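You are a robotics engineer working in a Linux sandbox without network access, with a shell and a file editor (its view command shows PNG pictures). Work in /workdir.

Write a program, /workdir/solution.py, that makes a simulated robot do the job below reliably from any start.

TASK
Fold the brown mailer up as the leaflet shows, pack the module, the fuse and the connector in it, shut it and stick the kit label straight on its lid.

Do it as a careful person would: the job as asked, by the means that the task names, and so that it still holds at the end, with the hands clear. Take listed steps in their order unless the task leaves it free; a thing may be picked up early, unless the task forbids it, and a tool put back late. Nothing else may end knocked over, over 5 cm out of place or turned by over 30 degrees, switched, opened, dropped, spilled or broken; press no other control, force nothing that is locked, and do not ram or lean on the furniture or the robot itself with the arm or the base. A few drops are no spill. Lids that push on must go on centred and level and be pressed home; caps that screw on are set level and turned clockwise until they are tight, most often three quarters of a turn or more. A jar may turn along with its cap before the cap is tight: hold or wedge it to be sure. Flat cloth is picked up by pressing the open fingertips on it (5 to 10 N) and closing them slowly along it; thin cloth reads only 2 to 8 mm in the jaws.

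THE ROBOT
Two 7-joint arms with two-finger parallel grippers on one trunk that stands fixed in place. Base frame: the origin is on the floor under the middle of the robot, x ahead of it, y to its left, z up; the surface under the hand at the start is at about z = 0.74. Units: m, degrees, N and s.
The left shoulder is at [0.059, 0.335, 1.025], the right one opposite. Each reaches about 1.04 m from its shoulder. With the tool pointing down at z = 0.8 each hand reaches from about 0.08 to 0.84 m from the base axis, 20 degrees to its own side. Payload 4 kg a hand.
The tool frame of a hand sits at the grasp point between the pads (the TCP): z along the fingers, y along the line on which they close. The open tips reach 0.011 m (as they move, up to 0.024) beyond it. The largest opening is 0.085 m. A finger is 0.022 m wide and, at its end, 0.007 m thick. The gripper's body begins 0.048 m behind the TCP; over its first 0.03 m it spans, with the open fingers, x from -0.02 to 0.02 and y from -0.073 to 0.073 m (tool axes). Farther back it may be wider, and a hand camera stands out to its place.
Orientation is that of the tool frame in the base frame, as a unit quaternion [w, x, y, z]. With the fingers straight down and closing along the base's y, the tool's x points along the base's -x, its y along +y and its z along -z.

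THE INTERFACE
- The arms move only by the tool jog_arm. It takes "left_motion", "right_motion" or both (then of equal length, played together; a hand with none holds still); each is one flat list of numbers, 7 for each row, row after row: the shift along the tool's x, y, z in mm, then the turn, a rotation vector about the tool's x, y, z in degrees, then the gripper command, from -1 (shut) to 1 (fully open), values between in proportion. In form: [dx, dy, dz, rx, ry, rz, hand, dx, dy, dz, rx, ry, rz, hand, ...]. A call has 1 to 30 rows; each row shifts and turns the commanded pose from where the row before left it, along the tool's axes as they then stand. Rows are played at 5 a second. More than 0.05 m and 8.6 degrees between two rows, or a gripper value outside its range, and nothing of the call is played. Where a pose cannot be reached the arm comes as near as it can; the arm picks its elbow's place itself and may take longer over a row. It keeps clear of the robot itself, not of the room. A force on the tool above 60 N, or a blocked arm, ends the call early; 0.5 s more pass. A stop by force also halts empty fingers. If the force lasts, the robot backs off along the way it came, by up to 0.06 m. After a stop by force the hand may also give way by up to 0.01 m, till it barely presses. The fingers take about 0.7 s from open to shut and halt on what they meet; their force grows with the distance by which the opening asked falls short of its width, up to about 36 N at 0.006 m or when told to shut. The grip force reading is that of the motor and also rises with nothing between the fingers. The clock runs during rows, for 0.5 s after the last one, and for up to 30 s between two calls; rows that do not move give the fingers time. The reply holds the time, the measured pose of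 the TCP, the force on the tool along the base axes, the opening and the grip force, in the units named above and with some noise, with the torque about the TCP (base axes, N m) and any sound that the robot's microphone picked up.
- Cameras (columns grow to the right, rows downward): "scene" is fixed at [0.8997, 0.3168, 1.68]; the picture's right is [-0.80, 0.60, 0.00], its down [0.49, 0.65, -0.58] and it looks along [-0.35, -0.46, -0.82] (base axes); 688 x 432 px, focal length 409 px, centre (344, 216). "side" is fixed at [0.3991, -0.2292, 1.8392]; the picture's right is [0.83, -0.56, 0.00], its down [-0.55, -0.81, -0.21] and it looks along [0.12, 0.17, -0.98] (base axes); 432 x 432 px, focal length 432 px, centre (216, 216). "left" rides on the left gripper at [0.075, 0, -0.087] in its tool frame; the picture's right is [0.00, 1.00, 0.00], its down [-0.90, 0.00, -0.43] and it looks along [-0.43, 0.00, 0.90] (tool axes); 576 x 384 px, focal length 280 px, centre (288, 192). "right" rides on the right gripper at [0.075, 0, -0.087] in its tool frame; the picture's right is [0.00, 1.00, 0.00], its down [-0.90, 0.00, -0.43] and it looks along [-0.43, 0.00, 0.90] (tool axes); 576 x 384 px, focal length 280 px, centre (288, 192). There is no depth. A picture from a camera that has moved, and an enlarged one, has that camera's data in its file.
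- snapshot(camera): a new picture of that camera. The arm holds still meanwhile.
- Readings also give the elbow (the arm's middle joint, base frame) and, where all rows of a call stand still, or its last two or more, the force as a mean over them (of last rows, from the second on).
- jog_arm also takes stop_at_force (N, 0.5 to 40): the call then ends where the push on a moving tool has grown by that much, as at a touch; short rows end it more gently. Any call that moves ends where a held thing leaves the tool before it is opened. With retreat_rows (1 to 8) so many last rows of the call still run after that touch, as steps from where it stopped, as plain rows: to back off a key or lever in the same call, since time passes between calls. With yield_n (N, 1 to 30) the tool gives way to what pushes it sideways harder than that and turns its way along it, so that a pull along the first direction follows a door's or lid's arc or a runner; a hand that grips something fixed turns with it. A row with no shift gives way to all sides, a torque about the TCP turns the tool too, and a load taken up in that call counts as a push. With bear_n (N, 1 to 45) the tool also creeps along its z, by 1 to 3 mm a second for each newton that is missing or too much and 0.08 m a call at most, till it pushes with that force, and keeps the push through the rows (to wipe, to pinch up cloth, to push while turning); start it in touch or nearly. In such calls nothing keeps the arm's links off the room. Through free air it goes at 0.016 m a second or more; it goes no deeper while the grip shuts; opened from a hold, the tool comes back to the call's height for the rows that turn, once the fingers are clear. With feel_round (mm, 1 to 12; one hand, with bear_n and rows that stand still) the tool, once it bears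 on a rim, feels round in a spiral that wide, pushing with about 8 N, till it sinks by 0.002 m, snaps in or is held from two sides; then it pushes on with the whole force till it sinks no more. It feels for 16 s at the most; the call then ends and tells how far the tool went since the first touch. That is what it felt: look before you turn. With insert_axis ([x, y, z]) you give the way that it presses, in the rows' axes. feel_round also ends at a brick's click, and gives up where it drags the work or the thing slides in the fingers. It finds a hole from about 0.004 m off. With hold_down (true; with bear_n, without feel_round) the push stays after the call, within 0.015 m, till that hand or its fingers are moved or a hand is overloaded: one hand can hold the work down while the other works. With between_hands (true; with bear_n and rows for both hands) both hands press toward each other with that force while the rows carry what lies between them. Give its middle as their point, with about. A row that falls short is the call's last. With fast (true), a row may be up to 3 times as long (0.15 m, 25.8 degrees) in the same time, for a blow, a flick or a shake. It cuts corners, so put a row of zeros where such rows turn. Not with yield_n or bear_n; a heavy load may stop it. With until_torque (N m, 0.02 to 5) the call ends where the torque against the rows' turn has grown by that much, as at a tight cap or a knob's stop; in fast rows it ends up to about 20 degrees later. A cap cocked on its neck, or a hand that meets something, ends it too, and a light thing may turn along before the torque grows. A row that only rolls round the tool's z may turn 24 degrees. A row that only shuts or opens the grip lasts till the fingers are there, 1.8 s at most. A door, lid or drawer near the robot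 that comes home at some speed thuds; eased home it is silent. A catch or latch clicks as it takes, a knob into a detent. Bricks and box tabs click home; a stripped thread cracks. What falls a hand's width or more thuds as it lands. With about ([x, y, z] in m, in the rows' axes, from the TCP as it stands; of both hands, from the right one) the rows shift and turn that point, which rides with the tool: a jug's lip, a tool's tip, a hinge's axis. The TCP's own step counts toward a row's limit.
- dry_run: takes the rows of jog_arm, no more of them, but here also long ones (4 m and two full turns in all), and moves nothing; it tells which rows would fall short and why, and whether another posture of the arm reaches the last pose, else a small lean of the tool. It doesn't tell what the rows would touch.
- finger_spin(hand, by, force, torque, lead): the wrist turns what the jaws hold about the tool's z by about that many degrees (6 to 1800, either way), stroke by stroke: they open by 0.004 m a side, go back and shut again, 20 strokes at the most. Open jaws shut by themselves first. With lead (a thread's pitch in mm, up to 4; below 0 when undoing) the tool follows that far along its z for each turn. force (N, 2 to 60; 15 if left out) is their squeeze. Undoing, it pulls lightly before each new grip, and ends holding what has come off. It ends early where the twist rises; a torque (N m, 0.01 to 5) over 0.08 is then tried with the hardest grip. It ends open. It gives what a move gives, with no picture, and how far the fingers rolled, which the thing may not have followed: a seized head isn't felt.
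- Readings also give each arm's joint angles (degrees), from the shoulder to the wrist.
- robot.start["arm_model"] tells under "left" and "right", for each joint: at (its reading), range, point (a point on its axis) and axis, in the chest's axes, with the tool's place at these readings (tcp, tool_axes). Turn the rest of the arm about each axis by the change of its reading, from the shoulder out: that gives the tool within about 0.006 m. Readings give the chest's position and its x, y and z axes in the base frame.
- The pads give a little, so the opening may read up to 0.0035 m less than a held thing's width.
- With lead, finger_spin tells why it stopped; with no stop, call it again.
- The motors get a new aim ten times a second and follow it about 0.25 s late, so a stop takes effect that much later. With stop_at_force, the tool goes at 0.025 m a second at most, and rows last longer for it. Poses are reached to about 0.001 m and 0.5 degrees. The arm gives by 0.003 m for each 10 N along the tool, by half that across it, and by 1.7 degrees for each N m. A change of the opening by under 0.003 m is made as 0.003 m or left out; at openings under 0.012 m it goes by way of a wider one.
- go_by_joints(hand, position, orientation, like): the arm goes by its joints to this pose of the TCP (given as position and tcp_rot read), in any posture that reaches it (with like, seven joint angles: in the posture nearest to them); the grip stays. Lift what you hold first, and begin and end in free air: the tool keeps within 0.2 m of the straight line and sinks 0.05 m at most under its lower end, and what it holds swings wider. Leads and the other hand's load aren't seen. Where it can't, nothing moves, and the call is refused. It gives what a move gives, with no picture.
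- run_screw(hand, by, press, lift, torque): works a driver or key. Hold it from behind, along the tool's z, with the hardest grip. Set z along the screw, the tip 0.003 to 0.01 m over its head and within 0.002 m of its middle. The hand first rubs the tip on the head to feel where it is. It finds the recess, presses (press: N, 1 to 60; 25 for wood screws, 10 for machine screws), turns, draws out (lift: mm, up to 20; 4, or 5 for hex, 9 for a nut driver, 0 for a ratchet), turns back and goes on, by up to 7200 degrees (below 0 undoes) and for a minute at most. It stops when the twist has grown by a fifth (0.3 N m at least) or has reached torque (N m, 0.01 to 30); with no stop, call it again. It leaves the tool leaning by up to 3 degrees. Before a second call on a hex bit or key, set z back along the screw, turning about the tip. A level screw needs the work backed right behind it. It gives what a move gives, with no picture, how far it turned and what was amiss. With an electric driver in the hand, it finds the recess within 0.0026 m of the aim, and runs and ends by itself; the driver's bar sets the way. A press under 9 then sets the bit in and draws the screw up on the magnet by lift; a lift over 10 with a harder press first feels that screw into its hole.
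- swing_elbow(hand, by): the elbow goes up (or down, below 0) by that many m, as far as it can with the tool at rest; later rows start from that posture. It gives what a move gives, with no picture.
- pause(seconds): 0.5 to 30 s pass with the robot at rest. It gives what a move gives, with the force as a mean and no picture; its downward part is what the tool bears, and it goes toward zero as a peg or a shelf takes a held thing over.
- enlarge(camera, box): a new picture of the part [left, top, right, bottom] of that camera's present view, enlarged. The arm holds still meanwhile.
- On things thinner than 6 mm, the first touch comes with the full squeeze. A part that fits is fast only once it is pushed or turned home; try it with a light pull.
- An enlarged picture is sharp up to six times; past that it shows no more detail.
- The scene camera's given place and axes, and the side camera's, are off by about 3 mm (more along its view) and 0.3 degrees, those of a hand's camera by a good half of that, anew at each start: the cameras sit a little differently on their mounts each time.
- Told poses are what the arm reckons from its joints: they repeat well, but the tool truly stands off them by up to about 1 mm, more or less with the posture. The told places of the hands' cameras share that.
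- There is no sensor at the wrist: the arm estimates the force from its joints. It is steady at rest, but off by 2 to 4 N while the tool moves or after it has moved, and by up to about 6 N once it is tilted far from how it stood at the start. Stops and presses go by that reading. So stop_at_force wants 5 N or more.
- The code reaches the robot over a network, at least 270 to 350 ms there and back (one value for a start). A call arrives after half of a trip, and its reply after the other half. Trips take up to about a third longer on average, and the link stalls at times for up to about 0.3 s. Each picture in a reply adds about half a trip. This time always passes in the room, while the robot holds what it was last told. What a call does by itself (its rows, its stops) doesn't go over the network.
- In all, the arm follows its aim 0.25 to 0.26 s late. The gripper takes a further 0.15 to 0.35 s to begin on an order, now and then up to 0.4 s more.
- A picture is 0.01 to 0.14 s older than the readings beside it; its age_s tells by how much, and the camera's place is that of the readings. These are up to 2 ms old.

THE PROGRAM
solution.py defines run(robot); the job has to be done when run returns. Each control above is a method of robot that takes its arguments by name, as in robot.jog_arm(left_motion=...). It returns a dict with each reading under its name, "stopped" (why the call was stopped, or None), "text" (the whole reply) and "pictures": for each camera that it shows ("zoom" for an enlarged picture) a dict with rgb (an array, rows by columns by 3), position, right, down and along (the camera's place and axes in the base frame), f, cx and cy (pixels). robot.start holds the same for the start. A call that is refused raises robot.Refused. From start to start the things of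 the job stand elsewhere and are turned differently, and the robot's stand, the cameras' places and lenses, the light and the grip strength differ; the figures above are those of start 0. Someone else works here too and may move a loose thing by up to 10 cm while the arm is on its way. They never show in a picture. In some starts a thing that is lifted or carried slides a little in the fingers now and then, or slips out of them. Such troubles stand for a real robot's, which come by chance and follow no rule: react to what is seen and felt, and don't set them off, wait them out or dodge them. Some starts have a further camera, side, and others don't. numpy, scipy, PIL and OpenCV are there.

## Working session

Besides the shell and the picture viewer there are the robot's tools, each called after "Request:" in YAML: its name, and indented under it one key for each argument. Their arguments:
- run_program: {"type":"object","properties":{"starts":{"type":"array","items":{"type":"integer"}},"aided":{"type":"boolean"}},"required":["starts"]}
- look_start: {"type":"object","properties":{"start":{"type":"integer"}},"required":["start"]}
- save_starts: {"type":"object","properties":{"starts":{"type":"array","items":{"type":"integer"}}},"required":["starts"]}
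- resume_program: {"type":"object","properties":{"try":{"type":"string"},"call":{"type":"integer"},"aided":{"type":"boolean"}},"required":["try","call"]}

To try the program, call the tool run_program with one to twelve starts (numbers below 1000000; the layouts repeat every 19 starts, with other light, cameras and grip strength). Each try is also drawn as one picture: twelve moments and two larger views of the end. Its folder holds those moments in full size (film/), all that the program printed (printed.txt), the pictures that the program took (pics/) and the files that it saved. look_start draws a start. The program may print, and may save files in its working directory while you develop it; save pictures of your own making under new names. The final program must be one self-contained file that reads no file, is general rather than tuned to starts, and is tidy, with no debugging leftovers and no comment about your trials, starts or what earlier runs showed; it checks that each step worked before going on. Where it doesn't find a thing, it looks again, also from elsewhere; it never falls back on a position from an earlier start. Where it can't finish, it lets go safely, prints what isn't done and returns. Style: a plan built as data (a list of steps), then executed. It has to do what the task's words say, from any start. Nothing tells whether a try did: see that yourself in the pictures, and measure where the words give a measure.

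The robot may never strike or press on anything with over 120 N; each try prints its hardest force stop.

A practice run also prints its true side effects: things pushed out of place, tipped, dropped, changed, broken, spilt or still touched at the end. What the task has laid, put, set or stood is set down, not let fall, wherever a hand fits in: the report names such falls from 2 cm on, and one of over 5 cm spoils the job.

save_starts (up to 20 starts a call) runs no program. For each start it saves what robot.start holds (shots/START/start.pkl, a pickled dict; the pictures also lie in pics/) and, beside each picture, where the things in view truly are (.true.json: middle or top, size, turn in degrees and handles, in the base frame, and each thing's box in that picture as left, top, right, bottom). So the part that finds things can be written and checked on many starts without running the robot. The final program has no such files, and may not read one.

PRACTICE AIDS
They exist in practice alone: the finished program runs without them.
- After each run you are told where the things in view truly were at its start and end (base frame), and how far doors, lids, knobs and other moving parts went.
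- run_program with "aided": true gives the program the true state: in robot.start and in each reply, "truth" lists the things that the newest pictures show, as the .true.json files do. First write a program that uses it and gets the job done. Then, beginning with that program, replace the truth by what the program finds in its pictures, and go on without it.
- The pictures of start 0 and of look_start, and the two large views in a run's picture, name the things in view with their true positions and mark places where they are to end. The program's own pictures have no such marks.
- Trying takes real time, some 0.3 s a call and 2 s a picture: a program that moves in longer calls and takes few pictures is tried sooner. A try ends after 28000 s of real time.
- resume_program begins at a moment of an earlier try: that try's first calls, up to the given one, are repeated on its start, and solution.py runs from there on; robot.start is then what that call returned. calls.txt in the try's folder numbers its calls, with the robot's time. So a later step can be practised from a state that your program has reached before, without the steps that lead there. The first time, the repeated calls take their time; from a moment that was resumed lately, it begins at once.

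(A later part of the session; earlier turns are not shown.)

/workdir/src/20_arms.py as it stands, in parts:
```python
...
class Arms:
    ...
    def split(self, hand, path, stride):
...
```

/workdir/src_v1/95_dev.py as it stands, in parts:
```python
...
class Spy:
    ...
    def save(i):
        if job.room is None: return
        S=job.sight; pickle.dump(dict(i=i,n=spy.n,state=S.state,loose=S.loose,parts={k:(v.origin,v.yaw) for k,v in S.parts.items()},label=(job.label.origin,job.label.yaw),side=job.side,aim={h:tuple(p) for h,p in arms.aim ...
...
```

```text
truly, at the end (base frame, m): brown mailer middle [0.504, -0.007, 0.741], turned 92.0 degrees; module middle [0.502, -0.009, 0.752], turned 1.0 degrees; brown mailer inside top [0.5, -0.007, 0.743], turned 92.0 degrees; fuse middle [0.502, -0.06, 0.753], turned 2.0 degrees; connector middle [0.502, 0.046, 0.754], turned 0.0 degrees; kit label middle [0.5, -0.009, 0.799], turned -87.0 degrees; brown mailer left wall top middle [0.506, -0.094, 0.8], turned to 90.3 degrees (shut 90.0, open 0.0); brown mailer right wall top middle [0.501, 0.081, 0.799], turned to 92.4 degrees (shut 90.0, open 0.0); brown mailer left back ear middle [0.475, -0.095, 0.769], turned to 89.5 degrees (shut 90.0, open 0.0); brown mailer left outer wall middle [0.506, -0.098, 0.771], turned to 89.5 degrees (shut 90.0, open 0.0); brown mailer left inner wall middle [0.506, -0.09, 0.771], turned to 89.0 degrees (shut 90.0, open 0.0); brown mailer right back ear middle [0.47, 0.08, 0.769], turned to 89.5 degrees (shut 90.0, open 0.0); brown mailer left lid wing middle [0.505, -0.085, 0.776], turned to 92.9 degrees (shut 90.0, open 0.0); brown mailer right outer wall middle [0.501, 0.084, 0.771], turned to 89.5 degrees (shut 90.0, open 0.0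); brown mailer right inner wall middle [0.501, 0.077, 0.771], turned to 86.8 degrees (shut 90.0, open 0.0); brown mailer right lid wing middle [0.501, 0.072, 0.776], turned to 93.4 degrees (shut 90.0, open 0.0)
truly, parts that move: brown mailer tuck flap turns from 90 (shut) to 0 (open) degrees: -0 at the start, -0.4 to 102.8 on the way, 88.3 at the end; brown mailer lid turns from 90 (shut) to 0 (open) degrees: -0 at the start, -20 to 91.4 on the way, 91.3 at the end; brown mailer left lid wing turns from 90 (shut) to 0 (open) degrees: 0 at the start, -1.5 to 156.2 on the way, 92.9 at the end; brown mailer right inner wall turns from 90 (shut) to 0 (open) degrees: 0 at the start, 0 to 110.2 on the way, 86.8 at the end; brown mailer back wall turns from 90 (shut) to 0 (open) degrees: -0 at the start, -0 to 149.2 on the way, 91.1 at the end; brown mailer right wall top turns from 90 (shut) to 0 (open) degrees: 0 at the start, 0 to 98.8 on the way, 92.4 at the end; brown mailer left back ear turns from 90 (shut) to 0 (open) degrees: 0 at the start, -37.9 to 160.4 on the way, 89.5 at the end; brown mailer right front ear turns from 90 (shut) to 0 (open) degrees: -0 at the start, -50.4 to 154.6 on the way, 89.5 at the end
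Trying to pack the module: the module isn't in the fingers.
The mailer is folded, packed, shut and labelled.

start 1042: the program ran to its end; ended at 1367 s after 500 calls; force stops 0; side effects: none; picture: runs/106_start1042/film.png
truly, at the start (base frame, m): brown mailer middle [0.354, 0.113, 0.741], turned -107.0 degrees; module middle [0.381, 0.503, 0.749], turned 46.0 degrees; brown mailer inside top [0.358, 0.112, 0.743], turned -107.0 degrees; fuse middle [0.305, 0.359, 0.75], turned 29.0 degrees; connector middle [0.51, 0.33, 0.751], turned 156.0 degrees; kit label middle [0.28, -0.229, 0.815], turned -113.0 degrees; brown mailer right back ear middle [0.401, -0.019, 0.741], turned to 0.0 degrees (shut 90.0, open 0.0); brown mailer right outer wall middle [0.318, -0.001, 0.741], turned to -0.0 degrees (shut 90.0, open 0.0); brown mailer right wall top middle [0.308, -0.032, 0.741], turned to 0.0 degrees (shut 90.0, open 0.0); brown mailer right inner wall middle [0.299, -0.062, 0.741], turned to 0.0 degrees (shut 90.0, open 0.0); brown mailer back wall middle [0.436, 0.088, 0.741], turned to -0.0 degrees (shut 90.0, open 0.0); brown mailer right lid wing middle [0.486, -0.034, 0.741], turned to 0.0 degrees (shut 90.0, open 0.0); brown mailer right front ear middle [0.24, 0.032, 0.741], turned to -0.0 degrees (shut 90.0, open 0.0); brown mailer lid middle [0.516, 0.063, 0.741], turned to -0.0 degrees (shut 90.0, open 0.0); brown mailer front wall middle [0.273, 0.139, 0.741], turned to 0.0 degrees (shut 90.0, open 0.0); label feeder middle [0.324, -0.248, 0.777], turned -113.0 degrees
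truly, at the end (base frame, m): brown mailer middle [0.466, 0.093, 0.741], turned 94.0 degrees; module middle [0.463, 0.091, 0.752], turned 4.0 degrees; brown mailer inside top [0.462, 0.093, 0.743], turned 94.0 degrees; fuse middle [0.466, 0.039, 0.753], turned 5.0 degrees; connector middle [0.46, 0.145, 0.754], turned -178.0 degrees; kit label middle [0.464, 0.097, 0.799], turned -85.0 degrees; label feeder middle [0.324, -0.248, 0.777], turned -113.0 degrees; brown mailer right wall top middle [0.461, 0.18, 0.799], turned to 93.3 degrees (shut 90.0, open 0.0); brown mailer right back ear middle [0.43, 0.178, 0.769], turned to 89.5 degrees (shut 90.0, open 0.0); brown mailer right outer wall middle [0.461, 0.184, 0.771], turned to 89.5 degrees (shut 90.0, open 0.0); brown mailer right lid wing middle [0.461, 0.172, 0.776], turned to 91.5 degrees (shut 90.0, open 0.0); brown mailer right inner wall middle [0.461, 0.176, 0.771], turned to 86.0 degrees (shut 90.0, open 0.0); brown mailer right front ear middle [0.493, 0.182, 0.77], turned to 89.5 degrees (shut 90.0, open 0.0); green plug middle [0.306, -0.588, 0.746], turned -90.0 degrees; green lead middle [0.449, -0.61, 0.743]; brown mailer lid middle [0.466, 0.093, 0.797], turned to 91.2 degrees (shut 90.0, open 0.0)
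truly, parts that move: brown mailer right back ear turns from 90 (shut) to 0 (open) degrees: 0 at the start, -38 to 153.4 on the way, 89.5 at the end; brown mailer right outer wall turns from 90 (shut) to 0 (open) degrees: -0 at the start, -0 to 90.5 on the way, 89.5 at the end; brown mailer right wall top turns from 90 (shut) to 0 (open) degrees: 0 at the start, 0 to 98.4 on the way, 93.3 at the end; brown mailer right inner wall turns from 90 (shut) to 0 (open) degrees: 0 at the start, 0 to 99.9 on the way, 86 at the end; brown mailer back wall turns from 90 (shut) to 0 (open) degrees: -0 at the start, -0 to 149.2 on the way, 91.2 at the end; brown mailer right lid wing turns from 90 (shut) to 0 (open) degrees: 0 at the start, -6.2 to 154.9 on the way, 91.5 at the end; brown mailer right front ear turns from 90 (shut) to 0 (open) degrees: -0 at the start, -59.8 to 153.4 on the way, 89.5 at the end; brown mailer lid turns from 90 (shut) to 0 (open) degrees: -0 at the start, -19.6 to 91.3 on the way, 91.2 at the end
The mailer is folded, packed, shut and labelled.
```

```bash
cd /workdir; python3 tmp/ends.py 106; cp tmp/a.png tmp/ends106.png; python3 - <<'E'
import glob
for s in (1008,1009,1025):
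    d=f'/workdir/runs/106_start{s}'; print(s,[f.split('/')[-1][:-4] for f in sorted(glob.glob(d+'/pics/*.png'))])
E
```

```text
1008 ['000_left', '000_right', '000_scene', '000_side', '004_left', '005_right', '008_left', '009_right', '013_left', '017_left', '021_right', '024_right', '029_right', '035_left', '054_left', '059_left', '071_left', '072_right', '075_left', '076_right', '084_left', '085_right', '088_right', '095_left', '112_left', '127_left', '128_right', '131_left', '138_right', '159_left', '160_right', '162_left', '163_right', '167_left', '179_left', '180_right', '185_right', '192_left', '219_left', '225_left', '232_right', '257_right', '263_left', '269_right', '277_right', '289_right', '295_right', '303_left', '310_left', '322_left', '328_right', '335_left', '342_left', '353_left', '359_left', '367_right', '377_right', '383_left', '387_left', '398_left', '411_left', '415_left', '426_left', '429_left', '434_left', '445_left', '448_left', '452_left', '464_left', '467_right', '485_left', '486_right', '489_left', '507_left', '508_right', '512_right', '518_left', '526_left', '531_left', '532_right', '536_right', '542_left', '555_left', '556_right', '559_right', '563_right', '572_left', '588_left']
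1009 ['000_left', '000_right', '000_scene', '000_side', '004_left', '005_right', '008_left', '009_right', '013_left', '016_left', '020_right', '024_right', '029_right', '036_left', '050_left', '064_left', '076_left', '077_right', '080_left', '081_right', '091_left', '092_right', '096_right', '103_left', '119_left', '132_left', '133_right', '137_left', '143_right', '164_left', '165_right', '168_left', '169_right', '172_left', '183_left', '184_right', '188_right', '194_left', '221_left', '227_left', '234_right', '258_right', '264_left', '270_right', '278_right', '290_right', '296_right', '303_left', '311_left', '323_left', '328_right', '334_left', '342_left', '353_left', '359_left', '366_right', '377_right', '382_left', '386_left', '396_left', '400_left', '404_left', '416_left', '419_left', '423_left', '434_left', '437_left', '442_left', '453_left', '456_right', '476_left', '477_right', '480_left', '498_left', '499_right', '502_right', '509_left', '518_left', '522_left', '523_right', '526_right', '532_left', '545_left', '546_right', '549_right', '552_right', '560_left', '576_left']
1025 ['000_left', '000_right', '000_scene', '000_side', '004_left', '005_right', '008_left', '009_right', '013_left', '017_left', '021_right', '024_right', '029_right', '036_left', '048_left', '049_right', '052_left', '053_right', '061_left', '062_right', '065_left', '073_right', '090_right', '103_left', '104_right', '108_right', '115_left', '136_left', '137_right', '140_left', '141_right', '144_right', '156_left', '157_right', '160_right', '167_left', '193_left', '200_left', '206_right', '231_right', '236_left', '243_right', '250_right', '263_right', '269_right', '276_left', '283_left', '295_left', '301_right', '307_left', '314_left', '325_left', '332_left', '338_right', '349_right', '354_left',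 '358_left', '369_left', '373_left', '377_left', '389_left', '392_left', '396_left', '407_left', '410_left', '414_left', '426_left', '429_right', '447_left', '448_right', '451_left', '469_left', '470_right', '473_right', '480_left', '489_left', '494_left', '495_right', '498_right', '504_left', '517_left', '518_right', '521_right', '524_right', '532_left', '548_left']
```

View /workdir/tmp/ends106.png

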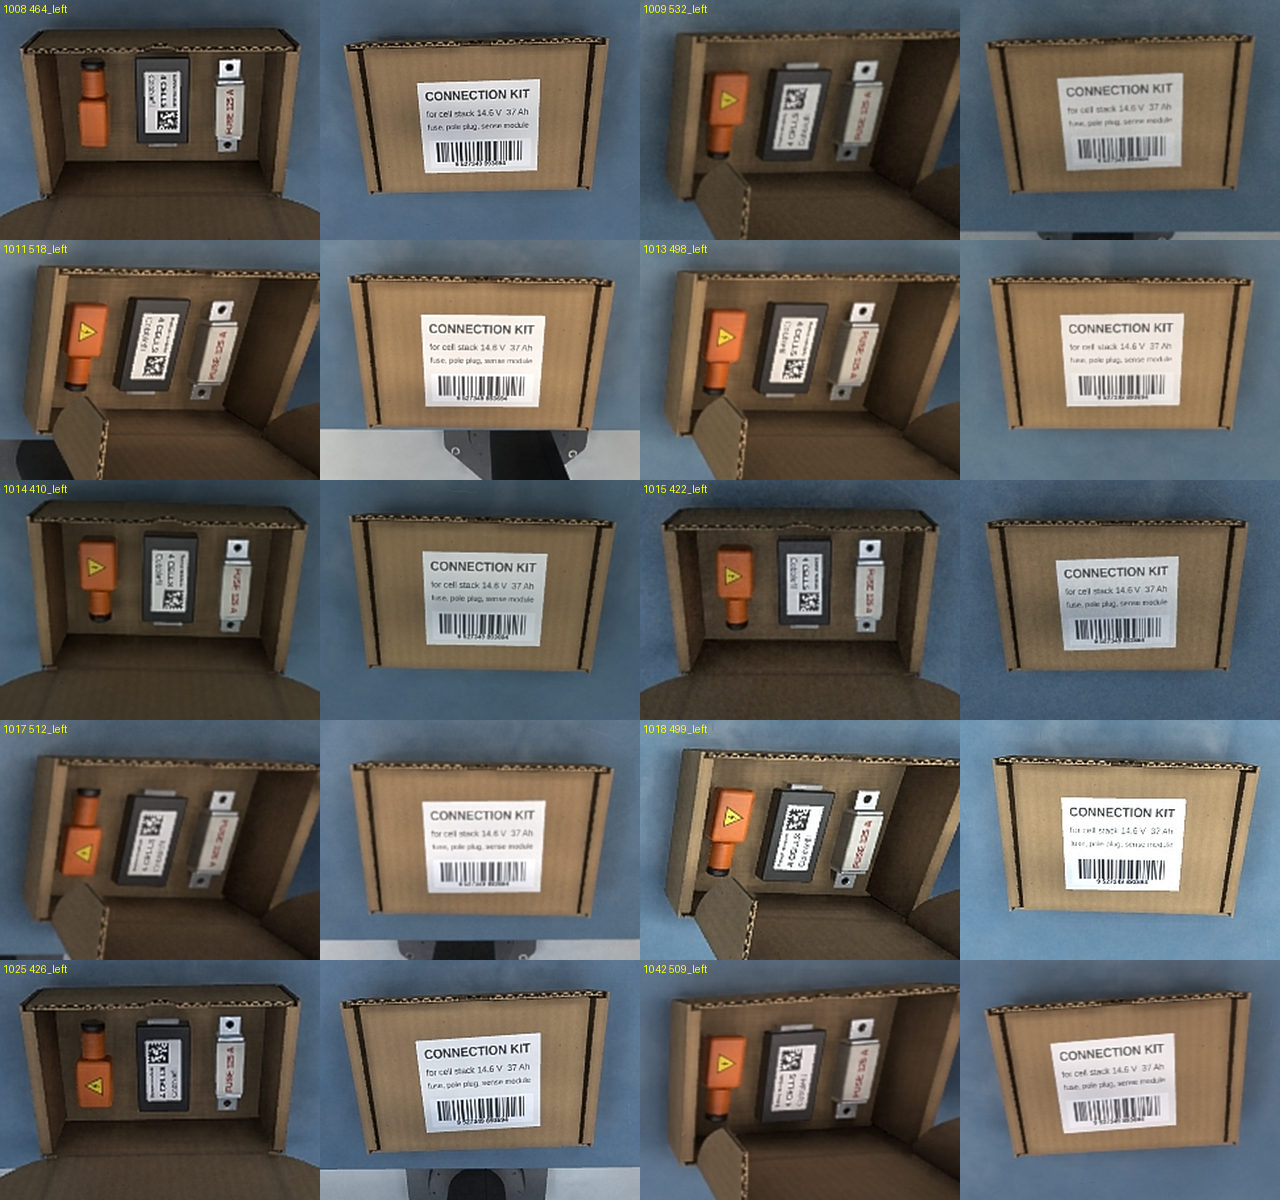

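```bash
cd /workdir && md5sum solution.py && wc -l solution.py && ls runs | tail -12 && for s in 1008 1009 1025; do echo "== $s"; cat runs/106_start$s/printed.txt | head -60; done
```

```text
e8455e33dbe0bee604adf1ed84ee6bd2  solution.py
1865 solution.py
104_start94
105_start94
106_start1008
106_start1009
106_start1011
106_start1013
106_start1014
106_start1015
106_start1017
106_start1018
106_start1025
106_start1042
== 1008
Trying to make room to work: the connector isn't in the fingers.
Trying to pack the module: the module isn't in the fingers.
The mailer is folded, packed, shut and labelled.
== 1009
Trying to pack the module: the module isn't in the fingers.
The mailer is folded, packed, shut and labelled.
== 1025
Trying to pack the module: the module isn't in the fingers.
The mailer is folded, packed, shut and labelled.
```

```bash
cd /workdir && python3 - <<'EOF'
from PIL import Image, ImageDraw
import os
items = [("1008",n) for n in ("035","054","059","387","398")] + [("1009",n) for n in ("386","400","404")] + [("1025",n) for n in ("358","373","377")]
W,H=576,384
cols=3
rows=[[("1008","035"),("1008","054"),("1008","059")],[("1008","387"),("1008","398"),None],[("1009","386"),("1009","400"),("1009","404")],[("1025","358"),("1025","373"),("1025","377")]]
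im=Image.new("RGB",(W*cols,H*len(rows)))
d=ImageDraw.Draw(im)
for r,row in enumerate(rows):
    for c,it in enumerate(row):
        if not it: continue
        p=f"runs/106_start{it[0]}/pics/{it[1]}_left.png"
        if os.path.exists(p):
            im.paste(Image.open(p).convert("RGB").resize((W,H)),(c*W,r*H))
        else:
            print("missing",p)
        d.rectangle((c*W,r*H,c*W+90,r*H+14),fill=(0,0,0))
        d.text((c*W+2,r*H+1),f"{it[0]} {it[1]}",fill=(255,255,0))
im.save("tmp/lost106.png")
EOF
```

```text
(no output)
```

View /workdir/tmp/lost106.png

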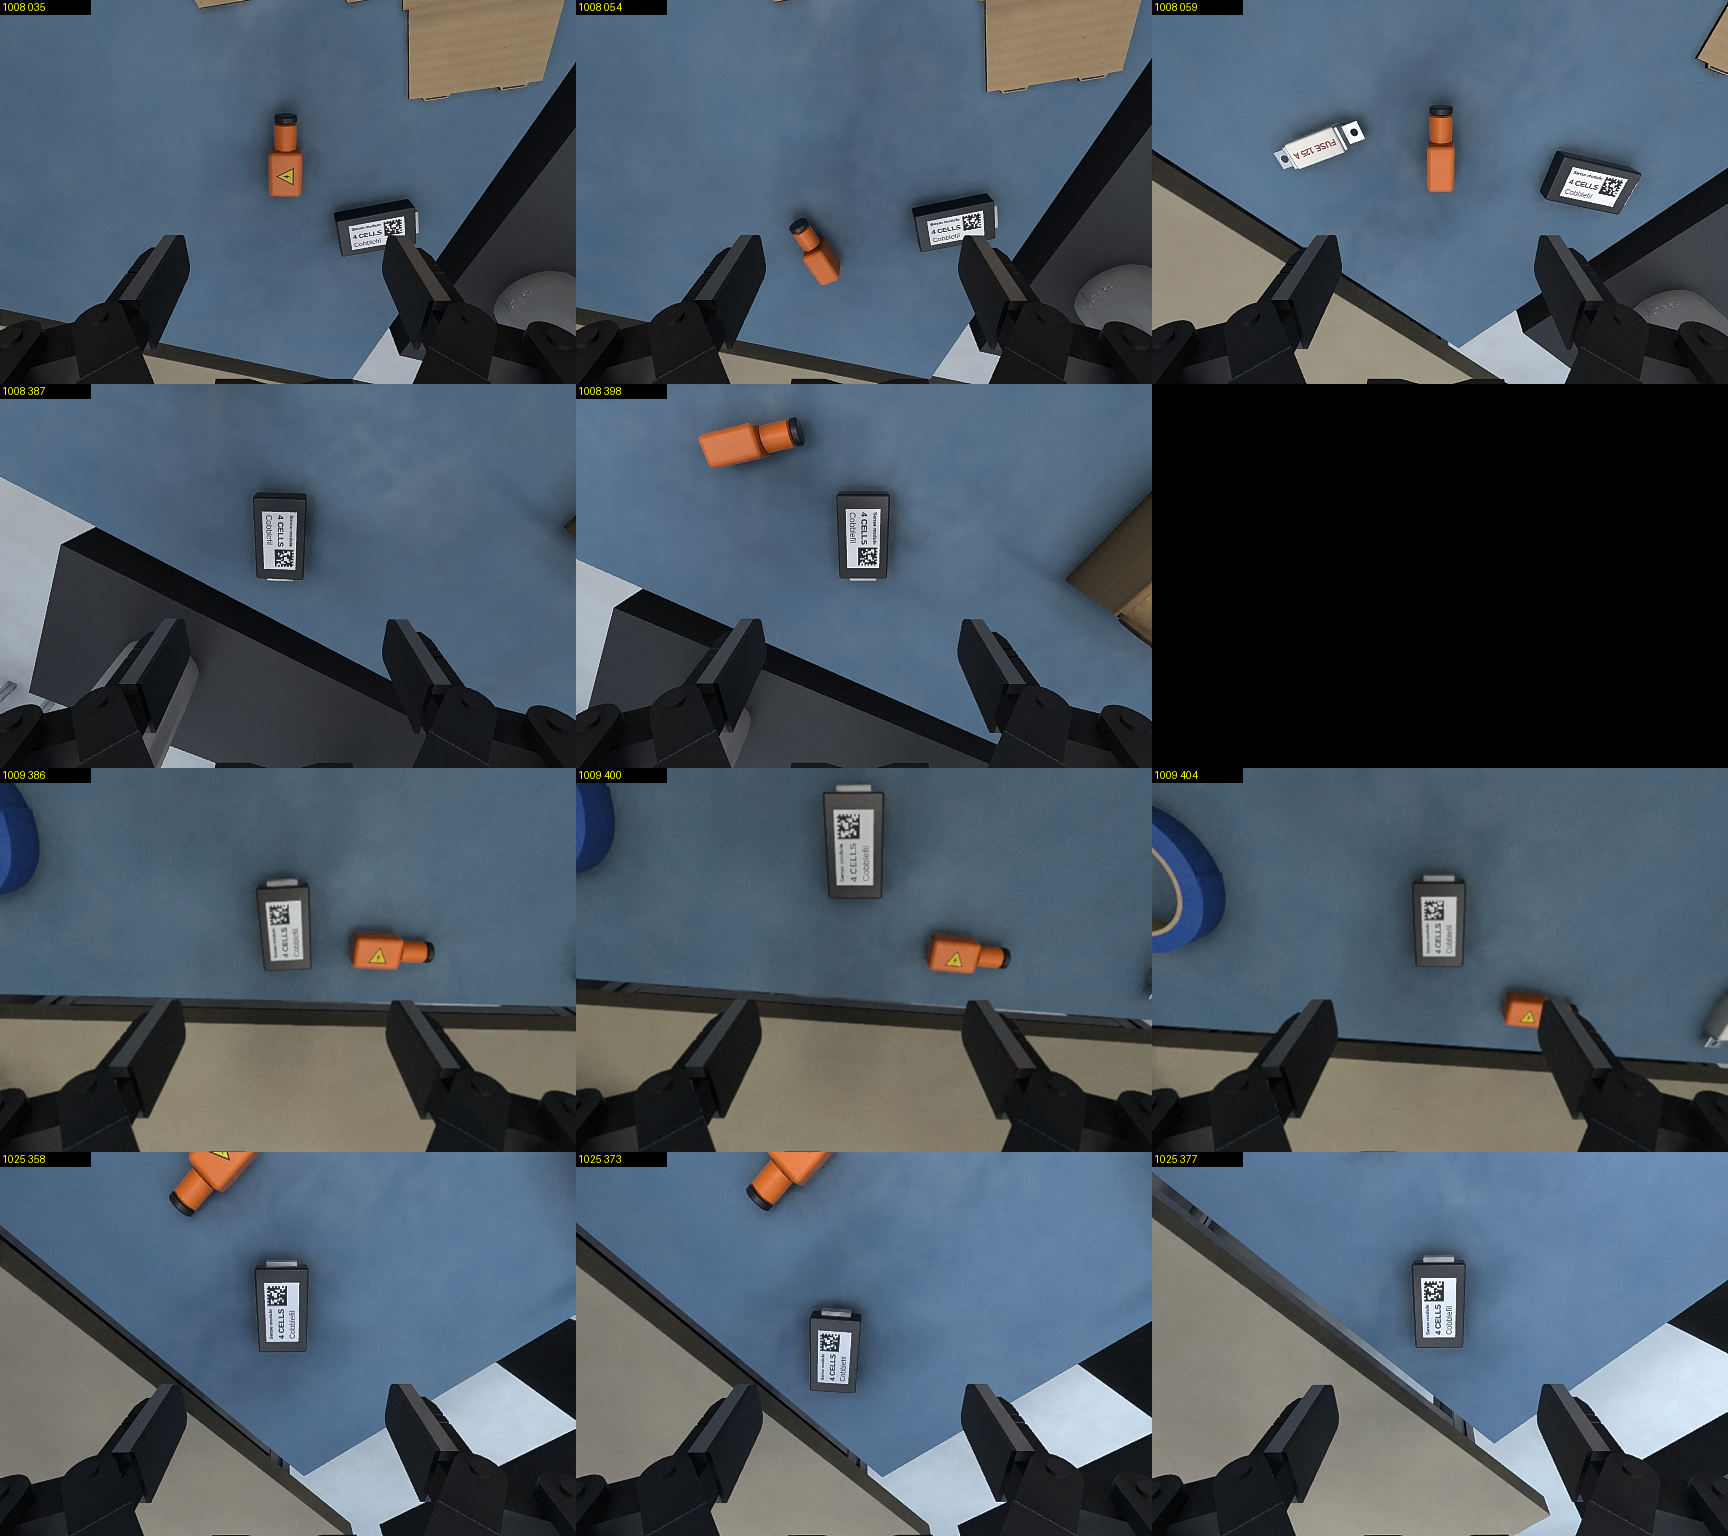

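```bash
cd /workdir && ls runs/106_start1008 && sed -n 1,5p runs/106_start1008/calls.txt | cut -c1-300; echo ...; sed -n 33,62p runs/106_start1008/calls.txt | cut -c1-260; echo; sed -n 385,400p runs/106_start1008/calls.txt | cut -c1-260; grep -n "isn't in the fingers" solution.py
```

```text
calls.txt
film
film.png
pics
printed.txt
solution.py
1 5.5 s jog_arm
2 7.8 s jog_arm
3 8.1 s snapshot
4 8.5 s snapshot
5 10.6 s jog_arm
...
33 97.0 s jog_arm
34 100.6 s jog_arm
35 101.8 s jog_arm
36 103.0 s jog_arm
37 115.6 s jog_arm
38 118.7 s jog_arm
39 120.7 s jog_arm
40 121.0 s snapshot
41 122.5 s jog_arm
42 125.2 s jog_arm
43 127.2 s jog_arm
44 127.5 s snapshot
45 129.4 s jog_arm
46 133.2 s jog_arm
47 135.0 s jog_arm
48 136.3 s jog_arm
49 137.5 s jog_arm
50 139.4 s jog_arm
51 142.0 s jog_arm
52 145.5 s jog_arm
53 145.8 s snapshot
54 146.3 s snapshot
55 155.3 s jog_arm
56 155.6 s snapshot
57 156.1 s snapshot
58 159.3 s jog_arm
59 166.1 s jog_arm
60 172.6 s jog_arm
61 174.4 s jog_arm
62 178.8 s jog_arm

385 1049.7 s jog_arm
386 1052.6 s jog_arm
387 1055.5 s jog_arm
388 1058.2 s jog_arm
389 1061.0 s jog_arm
390 1063.2 s jog_arm
391 1064.4 s jog_arm
392 1066.7 s jog_arm
393 1067.1 s snapshot
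394 1069.1 s jog_arm
395 1070.3 s jog_arm
396 1070.7 s snapshot
397 1072.7 s jog_arm
398 1076.5 s jog_arm
399 1078.5 s jog_arm
400 1078.8 s snapshot
1572:            raise Trouble(f"the {name} isn't in the fingers")
```

```bash
cd /workdir && sed -n 1525,1625p solution.py; echo; for s in 1008 1009 1025; do echo "== $s"; ls runs/106_start$s/pics | grep png | tr '\n' ' '; echo; done; echo; sed -n 386,404p runs/106_start1009/calls.txt; echo; sed -n 358,377p runs/106_start1025/calls.txt
```

```text
            found = self.sight.find_parts([self.view(hand, np.array([x, y, last[2]]))])
            self.sight.parts.update(found)
            if name in found:
                return
        raise Trouble(f"the {name} isn't to be seen")

    def pick(self, name):
        """Take a part by its long sides; gives the hand, and how far it had to lean."""
        arms, sight = self.arms, self.sight
        width = PARTS[name][1]
        for _ in range(4):
            known = sight.parts[name]
            hand = nearer_hand(known.origin)
            away = heading(known.origin - arms.shoulder[hand])
            part = Frame(known.origin, away + wrap(known.yaw - away, 180))
            self.rest(OTHER[hand])
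            hover = arms.viewpoint(hand, part.origin, part.axes @ X, 150)
            arms.approach(hand, hover)
            seen = sight.find_parts([sight.snap(hand)]).get(name)
            if seen is None:
                self.seek(name)
                continue
            sight.parts[name] = seen
            if norm(seen.origin - known.origin) < 25:
                break
        else:
            raise Trouble(f"the {name} doesn't stay put")
        part = sight.parts[name] = Frame(seen.origin, part.yaw + wrap(seen.yaw - part.yaw, 180))

        def spare(leaning):
            at, axes, *_ = on_part(part, leaning)
            return min(4, *arms.slack(hand, np.array([at, at + Z * 40]), axes))

        leaning = max(LEANINGS, key=spare)
        shut, loose = (on_part(part, leaning, width).grip(gap) for gap in (0, width + 18))
        arms.go(hand, loose.shift(Z * 40).slow(4))
        arms.trim(hand)
        arms.go(hand, loose.slow(4), shut.slow(6))
        self.way_back[hand] = [shut.shift(Z * 110), shut.shift(Z * 15), shut.shift(Z).slow(3),
                               loose.slow(5)]
        arms.go(hand, shut.shift(Z * 15).slow(3), shut.shift(Z * 35).slow(2))
        self.check_held(hand, name)
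        return hand, leaning

    def check_held(self, hand, name):
        if not min(PARTS[name][1:]) - 8 < self.arms.gap(hand) < PARTS[name][1] + 6:
            del self.way_back[hand]
            raise Trouble(f"the {name} isn't in the fingers")

    def set_down(self, hand, name, pose, height, via=None):
        """Carry a part to a pose, no higher than need be, and let it go there."""
        arms = self.arms
        width = arms.gap(hand)
        pose = pose.shift(pose.axes[:, 2] * (tip_reach(0) - tip_reach(width)))
        over = pose.shift(Z * height)
        mailer = KDTree(self.sight.frame().to_base(skin(self.sight.state)))
        first = over if via is None else over.shift(via)
        points = np.vstack([hull(step) - Z * 12 for step in arms.route(hand, first)])
        if mailer.query(points)[0].min() < 25 or self.room.clearance(points).min() < 10:
            arms.travel({hand: arms.above(hand, first)})
        else:
            arms.travel({hand: first})
        arms.go(hand, first, over)
        arms.trim(hand)
        self.check_held(hand, name)
        arms.go(hand, pose.shift(Z * 14), pose.slow(4))
        self.check_held(hand, name)
        del self.way_back[hand]
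        arms.go(hand, pose.grip(width + 9).slow(5), over.grip(width + 9))

    def pack(self, name, x):
        """Set a part crosswise on the floor, the hand leaning clear of the walls and the lid."""
        length, width, _ = PARTS[name]
        if name in self.packed("left"):
            return
        hand, leaning = self.pick(name)
        if any(leaning):  # only an upright hand fits into the tray
            taken = self.sight.frame().to_base(taken_up(self.sight.state, tray_stances()))
            self.park(name, taken, hand, leaning)
            hand, leaning = self.pick(name)
        if any(leaning):
            raise Trouble(f"the {name} can't be taken from straight above")
        frame, tilt = self.sight.frame(), 14 * np.sign(x)
        axes = rotation(X * 5) @ lean(-X, tilt, -Y)
        z = CARD + 1 + GRASP + width / 2 * abs(sin(tilt)) + length / 2 * sin(5)
        via = frame.axes @ [190 * OUTWARD[hand] - x, -40, 0]
        self.set_down(hand, name, frame.tip(np.array([x, 2, z]), axes), 75, via)
        self.arms.go(hand, self.arms.aim[hand].shift(frame.axes @ [0, -25, 60]))
        if name not in self.packed(hand):
            raise Trouble(f"the {name} isn't in the tray")

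    def packed(self, hand):
        self.rest(OTHER[hand])
        view = self.view(hand, self.sight.frame().to_base(-Y * 60))
        self.sight.update([view])
        frame = self.sight.frame()
        return [name for name, part in self.sight.find_parts([view]).items()
                if (abs(frame.from_base(part.origin)[:2]) < [70, 30]).all()]

    # ---- the lid


== 1008
000_left.png 000_right.png 000_scene.png 000_side.png 004_left.png 005_right.png 008_left.png 009_right.png 013_left.png 017_left.png 021_right.png 024_right.png 029_right.png 035_left.png 054_left.png 059_left.png 071_left.png 072_right.png 075_left.png 076_right.png 084_left.png 085_right.png 088_right.png 095_left.png 112_left.png 127_left.png 128_right.png 131_left.png 138_right.png 159_left.png 160_right.png 162_left.png 163_right.png 167_left.png 179_left.png 180_right.png 185_right.png 192_left.png 219_left.png 225_left.png 232_right.png 257_right.png 263_left.png 269_right.png 277_right.png 289_right.png 295_right.png 303_left.png 310_left.png 322_left.png 328_right.png 335_left.png 342_left.png 353_left.png 359_left.png 367_right.png 377_right.png 383_left.png 387_left.png 398_left.png 411_left.png 415_left.png 426_left.png 429_left.png 434_left.png 445_left.png 448_left.png 452_left.png 464_left.png 467_right.png 485_left.png 486_right.png 489_left.png 507_left.png 508_right.png 512_right.png 518_left.png 526_left.png 531_left.png 532_right.png 536_right.png 542_left.png 555_left.png 556_right.png 559_right.png 563_right.png 572_left.png 588_left.png 
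== 1009
000_left.png 000_right.png 000_scene.png 000_side.png 004_left.png 005_right.png 008_left.png 009_right.png 013_left.png 016_left.png 020_right.png 024_right.png 029_right.png 036_left.png 050_left.png 064_left.png 076_left.png 077_right.png 080_left.png 081_right.png 091_left.png 092_right.png 096_right.png 103_left.png 119_left.png 132_left.png 133_right.png 137_left.png 143_right.png 164_left.png 165_right.png 168_left.png 169_right.png 172_left.png 183_left.png 184_right.png 188_right.png 194_left.png 221_left.png 227_left.png 234_right.png 258_right.png 264_left.png 270_right.png 278_right.png 290_right.png 296_right.png 303_left.png 311_left.png 323_left.png 328_right.png 334_left.png 342_left.png 353_left.png 359_left.png 366_right.png 377_right.png 382_left.png 386_left.png 396_left.png 400_left.png 404_left.png 416_left.png 419_left.png 423_left.png 434_left.png 437_left.png 442_left.png 453_left.png 456_right.png 476_left.png 477_right.png 480_left.png 498_left.png 499_right.png 502_right.png 509_left.png 518_left.png 522_left.png 523_right.png 526_right.png 532_left.png 545_left.png 546_right.png 549_right.png 552_right.png 560_left.png 576_left.png 
== 1025
000_left.png 000_right.png 000_scene.png 000_side.png 004_left.png 005_right.png 008_left.png 009_right.png 013_left.png 017_left.png 021_right.png 024_right.png 029_right.png 036_left.png 048_left.png 049_right.png 052_left.png 053_right.png 061_left.png 062_right.png 065_left.png 073_right.png 090_right.png 103_left.png 104_right.png 108_right.png 115_left.png 136_left.png 137_right.png 140_left.png 141_right.png 144_right.png 156_left.png 157_right.png 160_right.png 167_left.png 193_left.png 200_left.png 206_right.png 231_right.png 236_left.png 243_right.png 250_right.png 263_right.png 269_right.png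 276_left.png 283_left.png 295_left.png 301_right.png 307_left.png 314_left.png 325_left.png 332_left.png 338_right.png 349_right.png 354_left.png 358_left.png 369_left.png 373_left.png 377_left.png 389_left.png 392_left.png 396_left.png 407_left.png 410_left.png 414_left.png 426_left.png 429_right.png 447_left.png 448_right.png 451_left.png 469_left.png 470_right.png 473_right.png 480_left.png 489_left.png 494_left.png 495_right.png 498_right.png 504_left.png 517_left.png 518_right.png 521_right.png 524_right.png 532_left.png 548_left.png 

386 1051.6 s jog_arm
387 1054.4 s jog_arm
388 1056.5 s jog_arm
389 1056.8 s snapshot
390 1059.4 s jog_arm
391 1063.2 s jog_arm
392 1065.2 s jog_arm
393 1068.1 s jog_arm
394 1070.9 s jog_arm
395 1073.1 s jog_arm
396 1076.0 s jog_arm
397 1078.2 s jog_arm
398 1079.4 s jog_arm
399 1081.7 s jog_arm
400 1082.0 s snapshot
401 1086.1 s jog_arm
402 1088.8 s jog_arm
403 1089.2 s snapshot
404 1094.0 s jog_arm

358 981.3 s snapshot
359 983.3 s jog_arm
360 986.5 s jog_arm
361 988.5 s jog_arm
362 988.9 s snapshot
363 990.9 s jog_arm
364 994.7 s jog_arm
365 996.7 s jog_arm
366 1001.1 s jog_arm
367 1003.1 s jog_arm
368 1005.5 s jog_arm
369 1008.5 s jog_arm
370 1009.9 s jog_arm
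371 1011.1 s jog_arm
372 1013.3 s jog_arm
373 1013.6 s snapshot
374 1018.1 s jog_arm
375 1020.5 s jog_arm
376 1020.8 s snapshot
377 1024.8 s jog_arm
```

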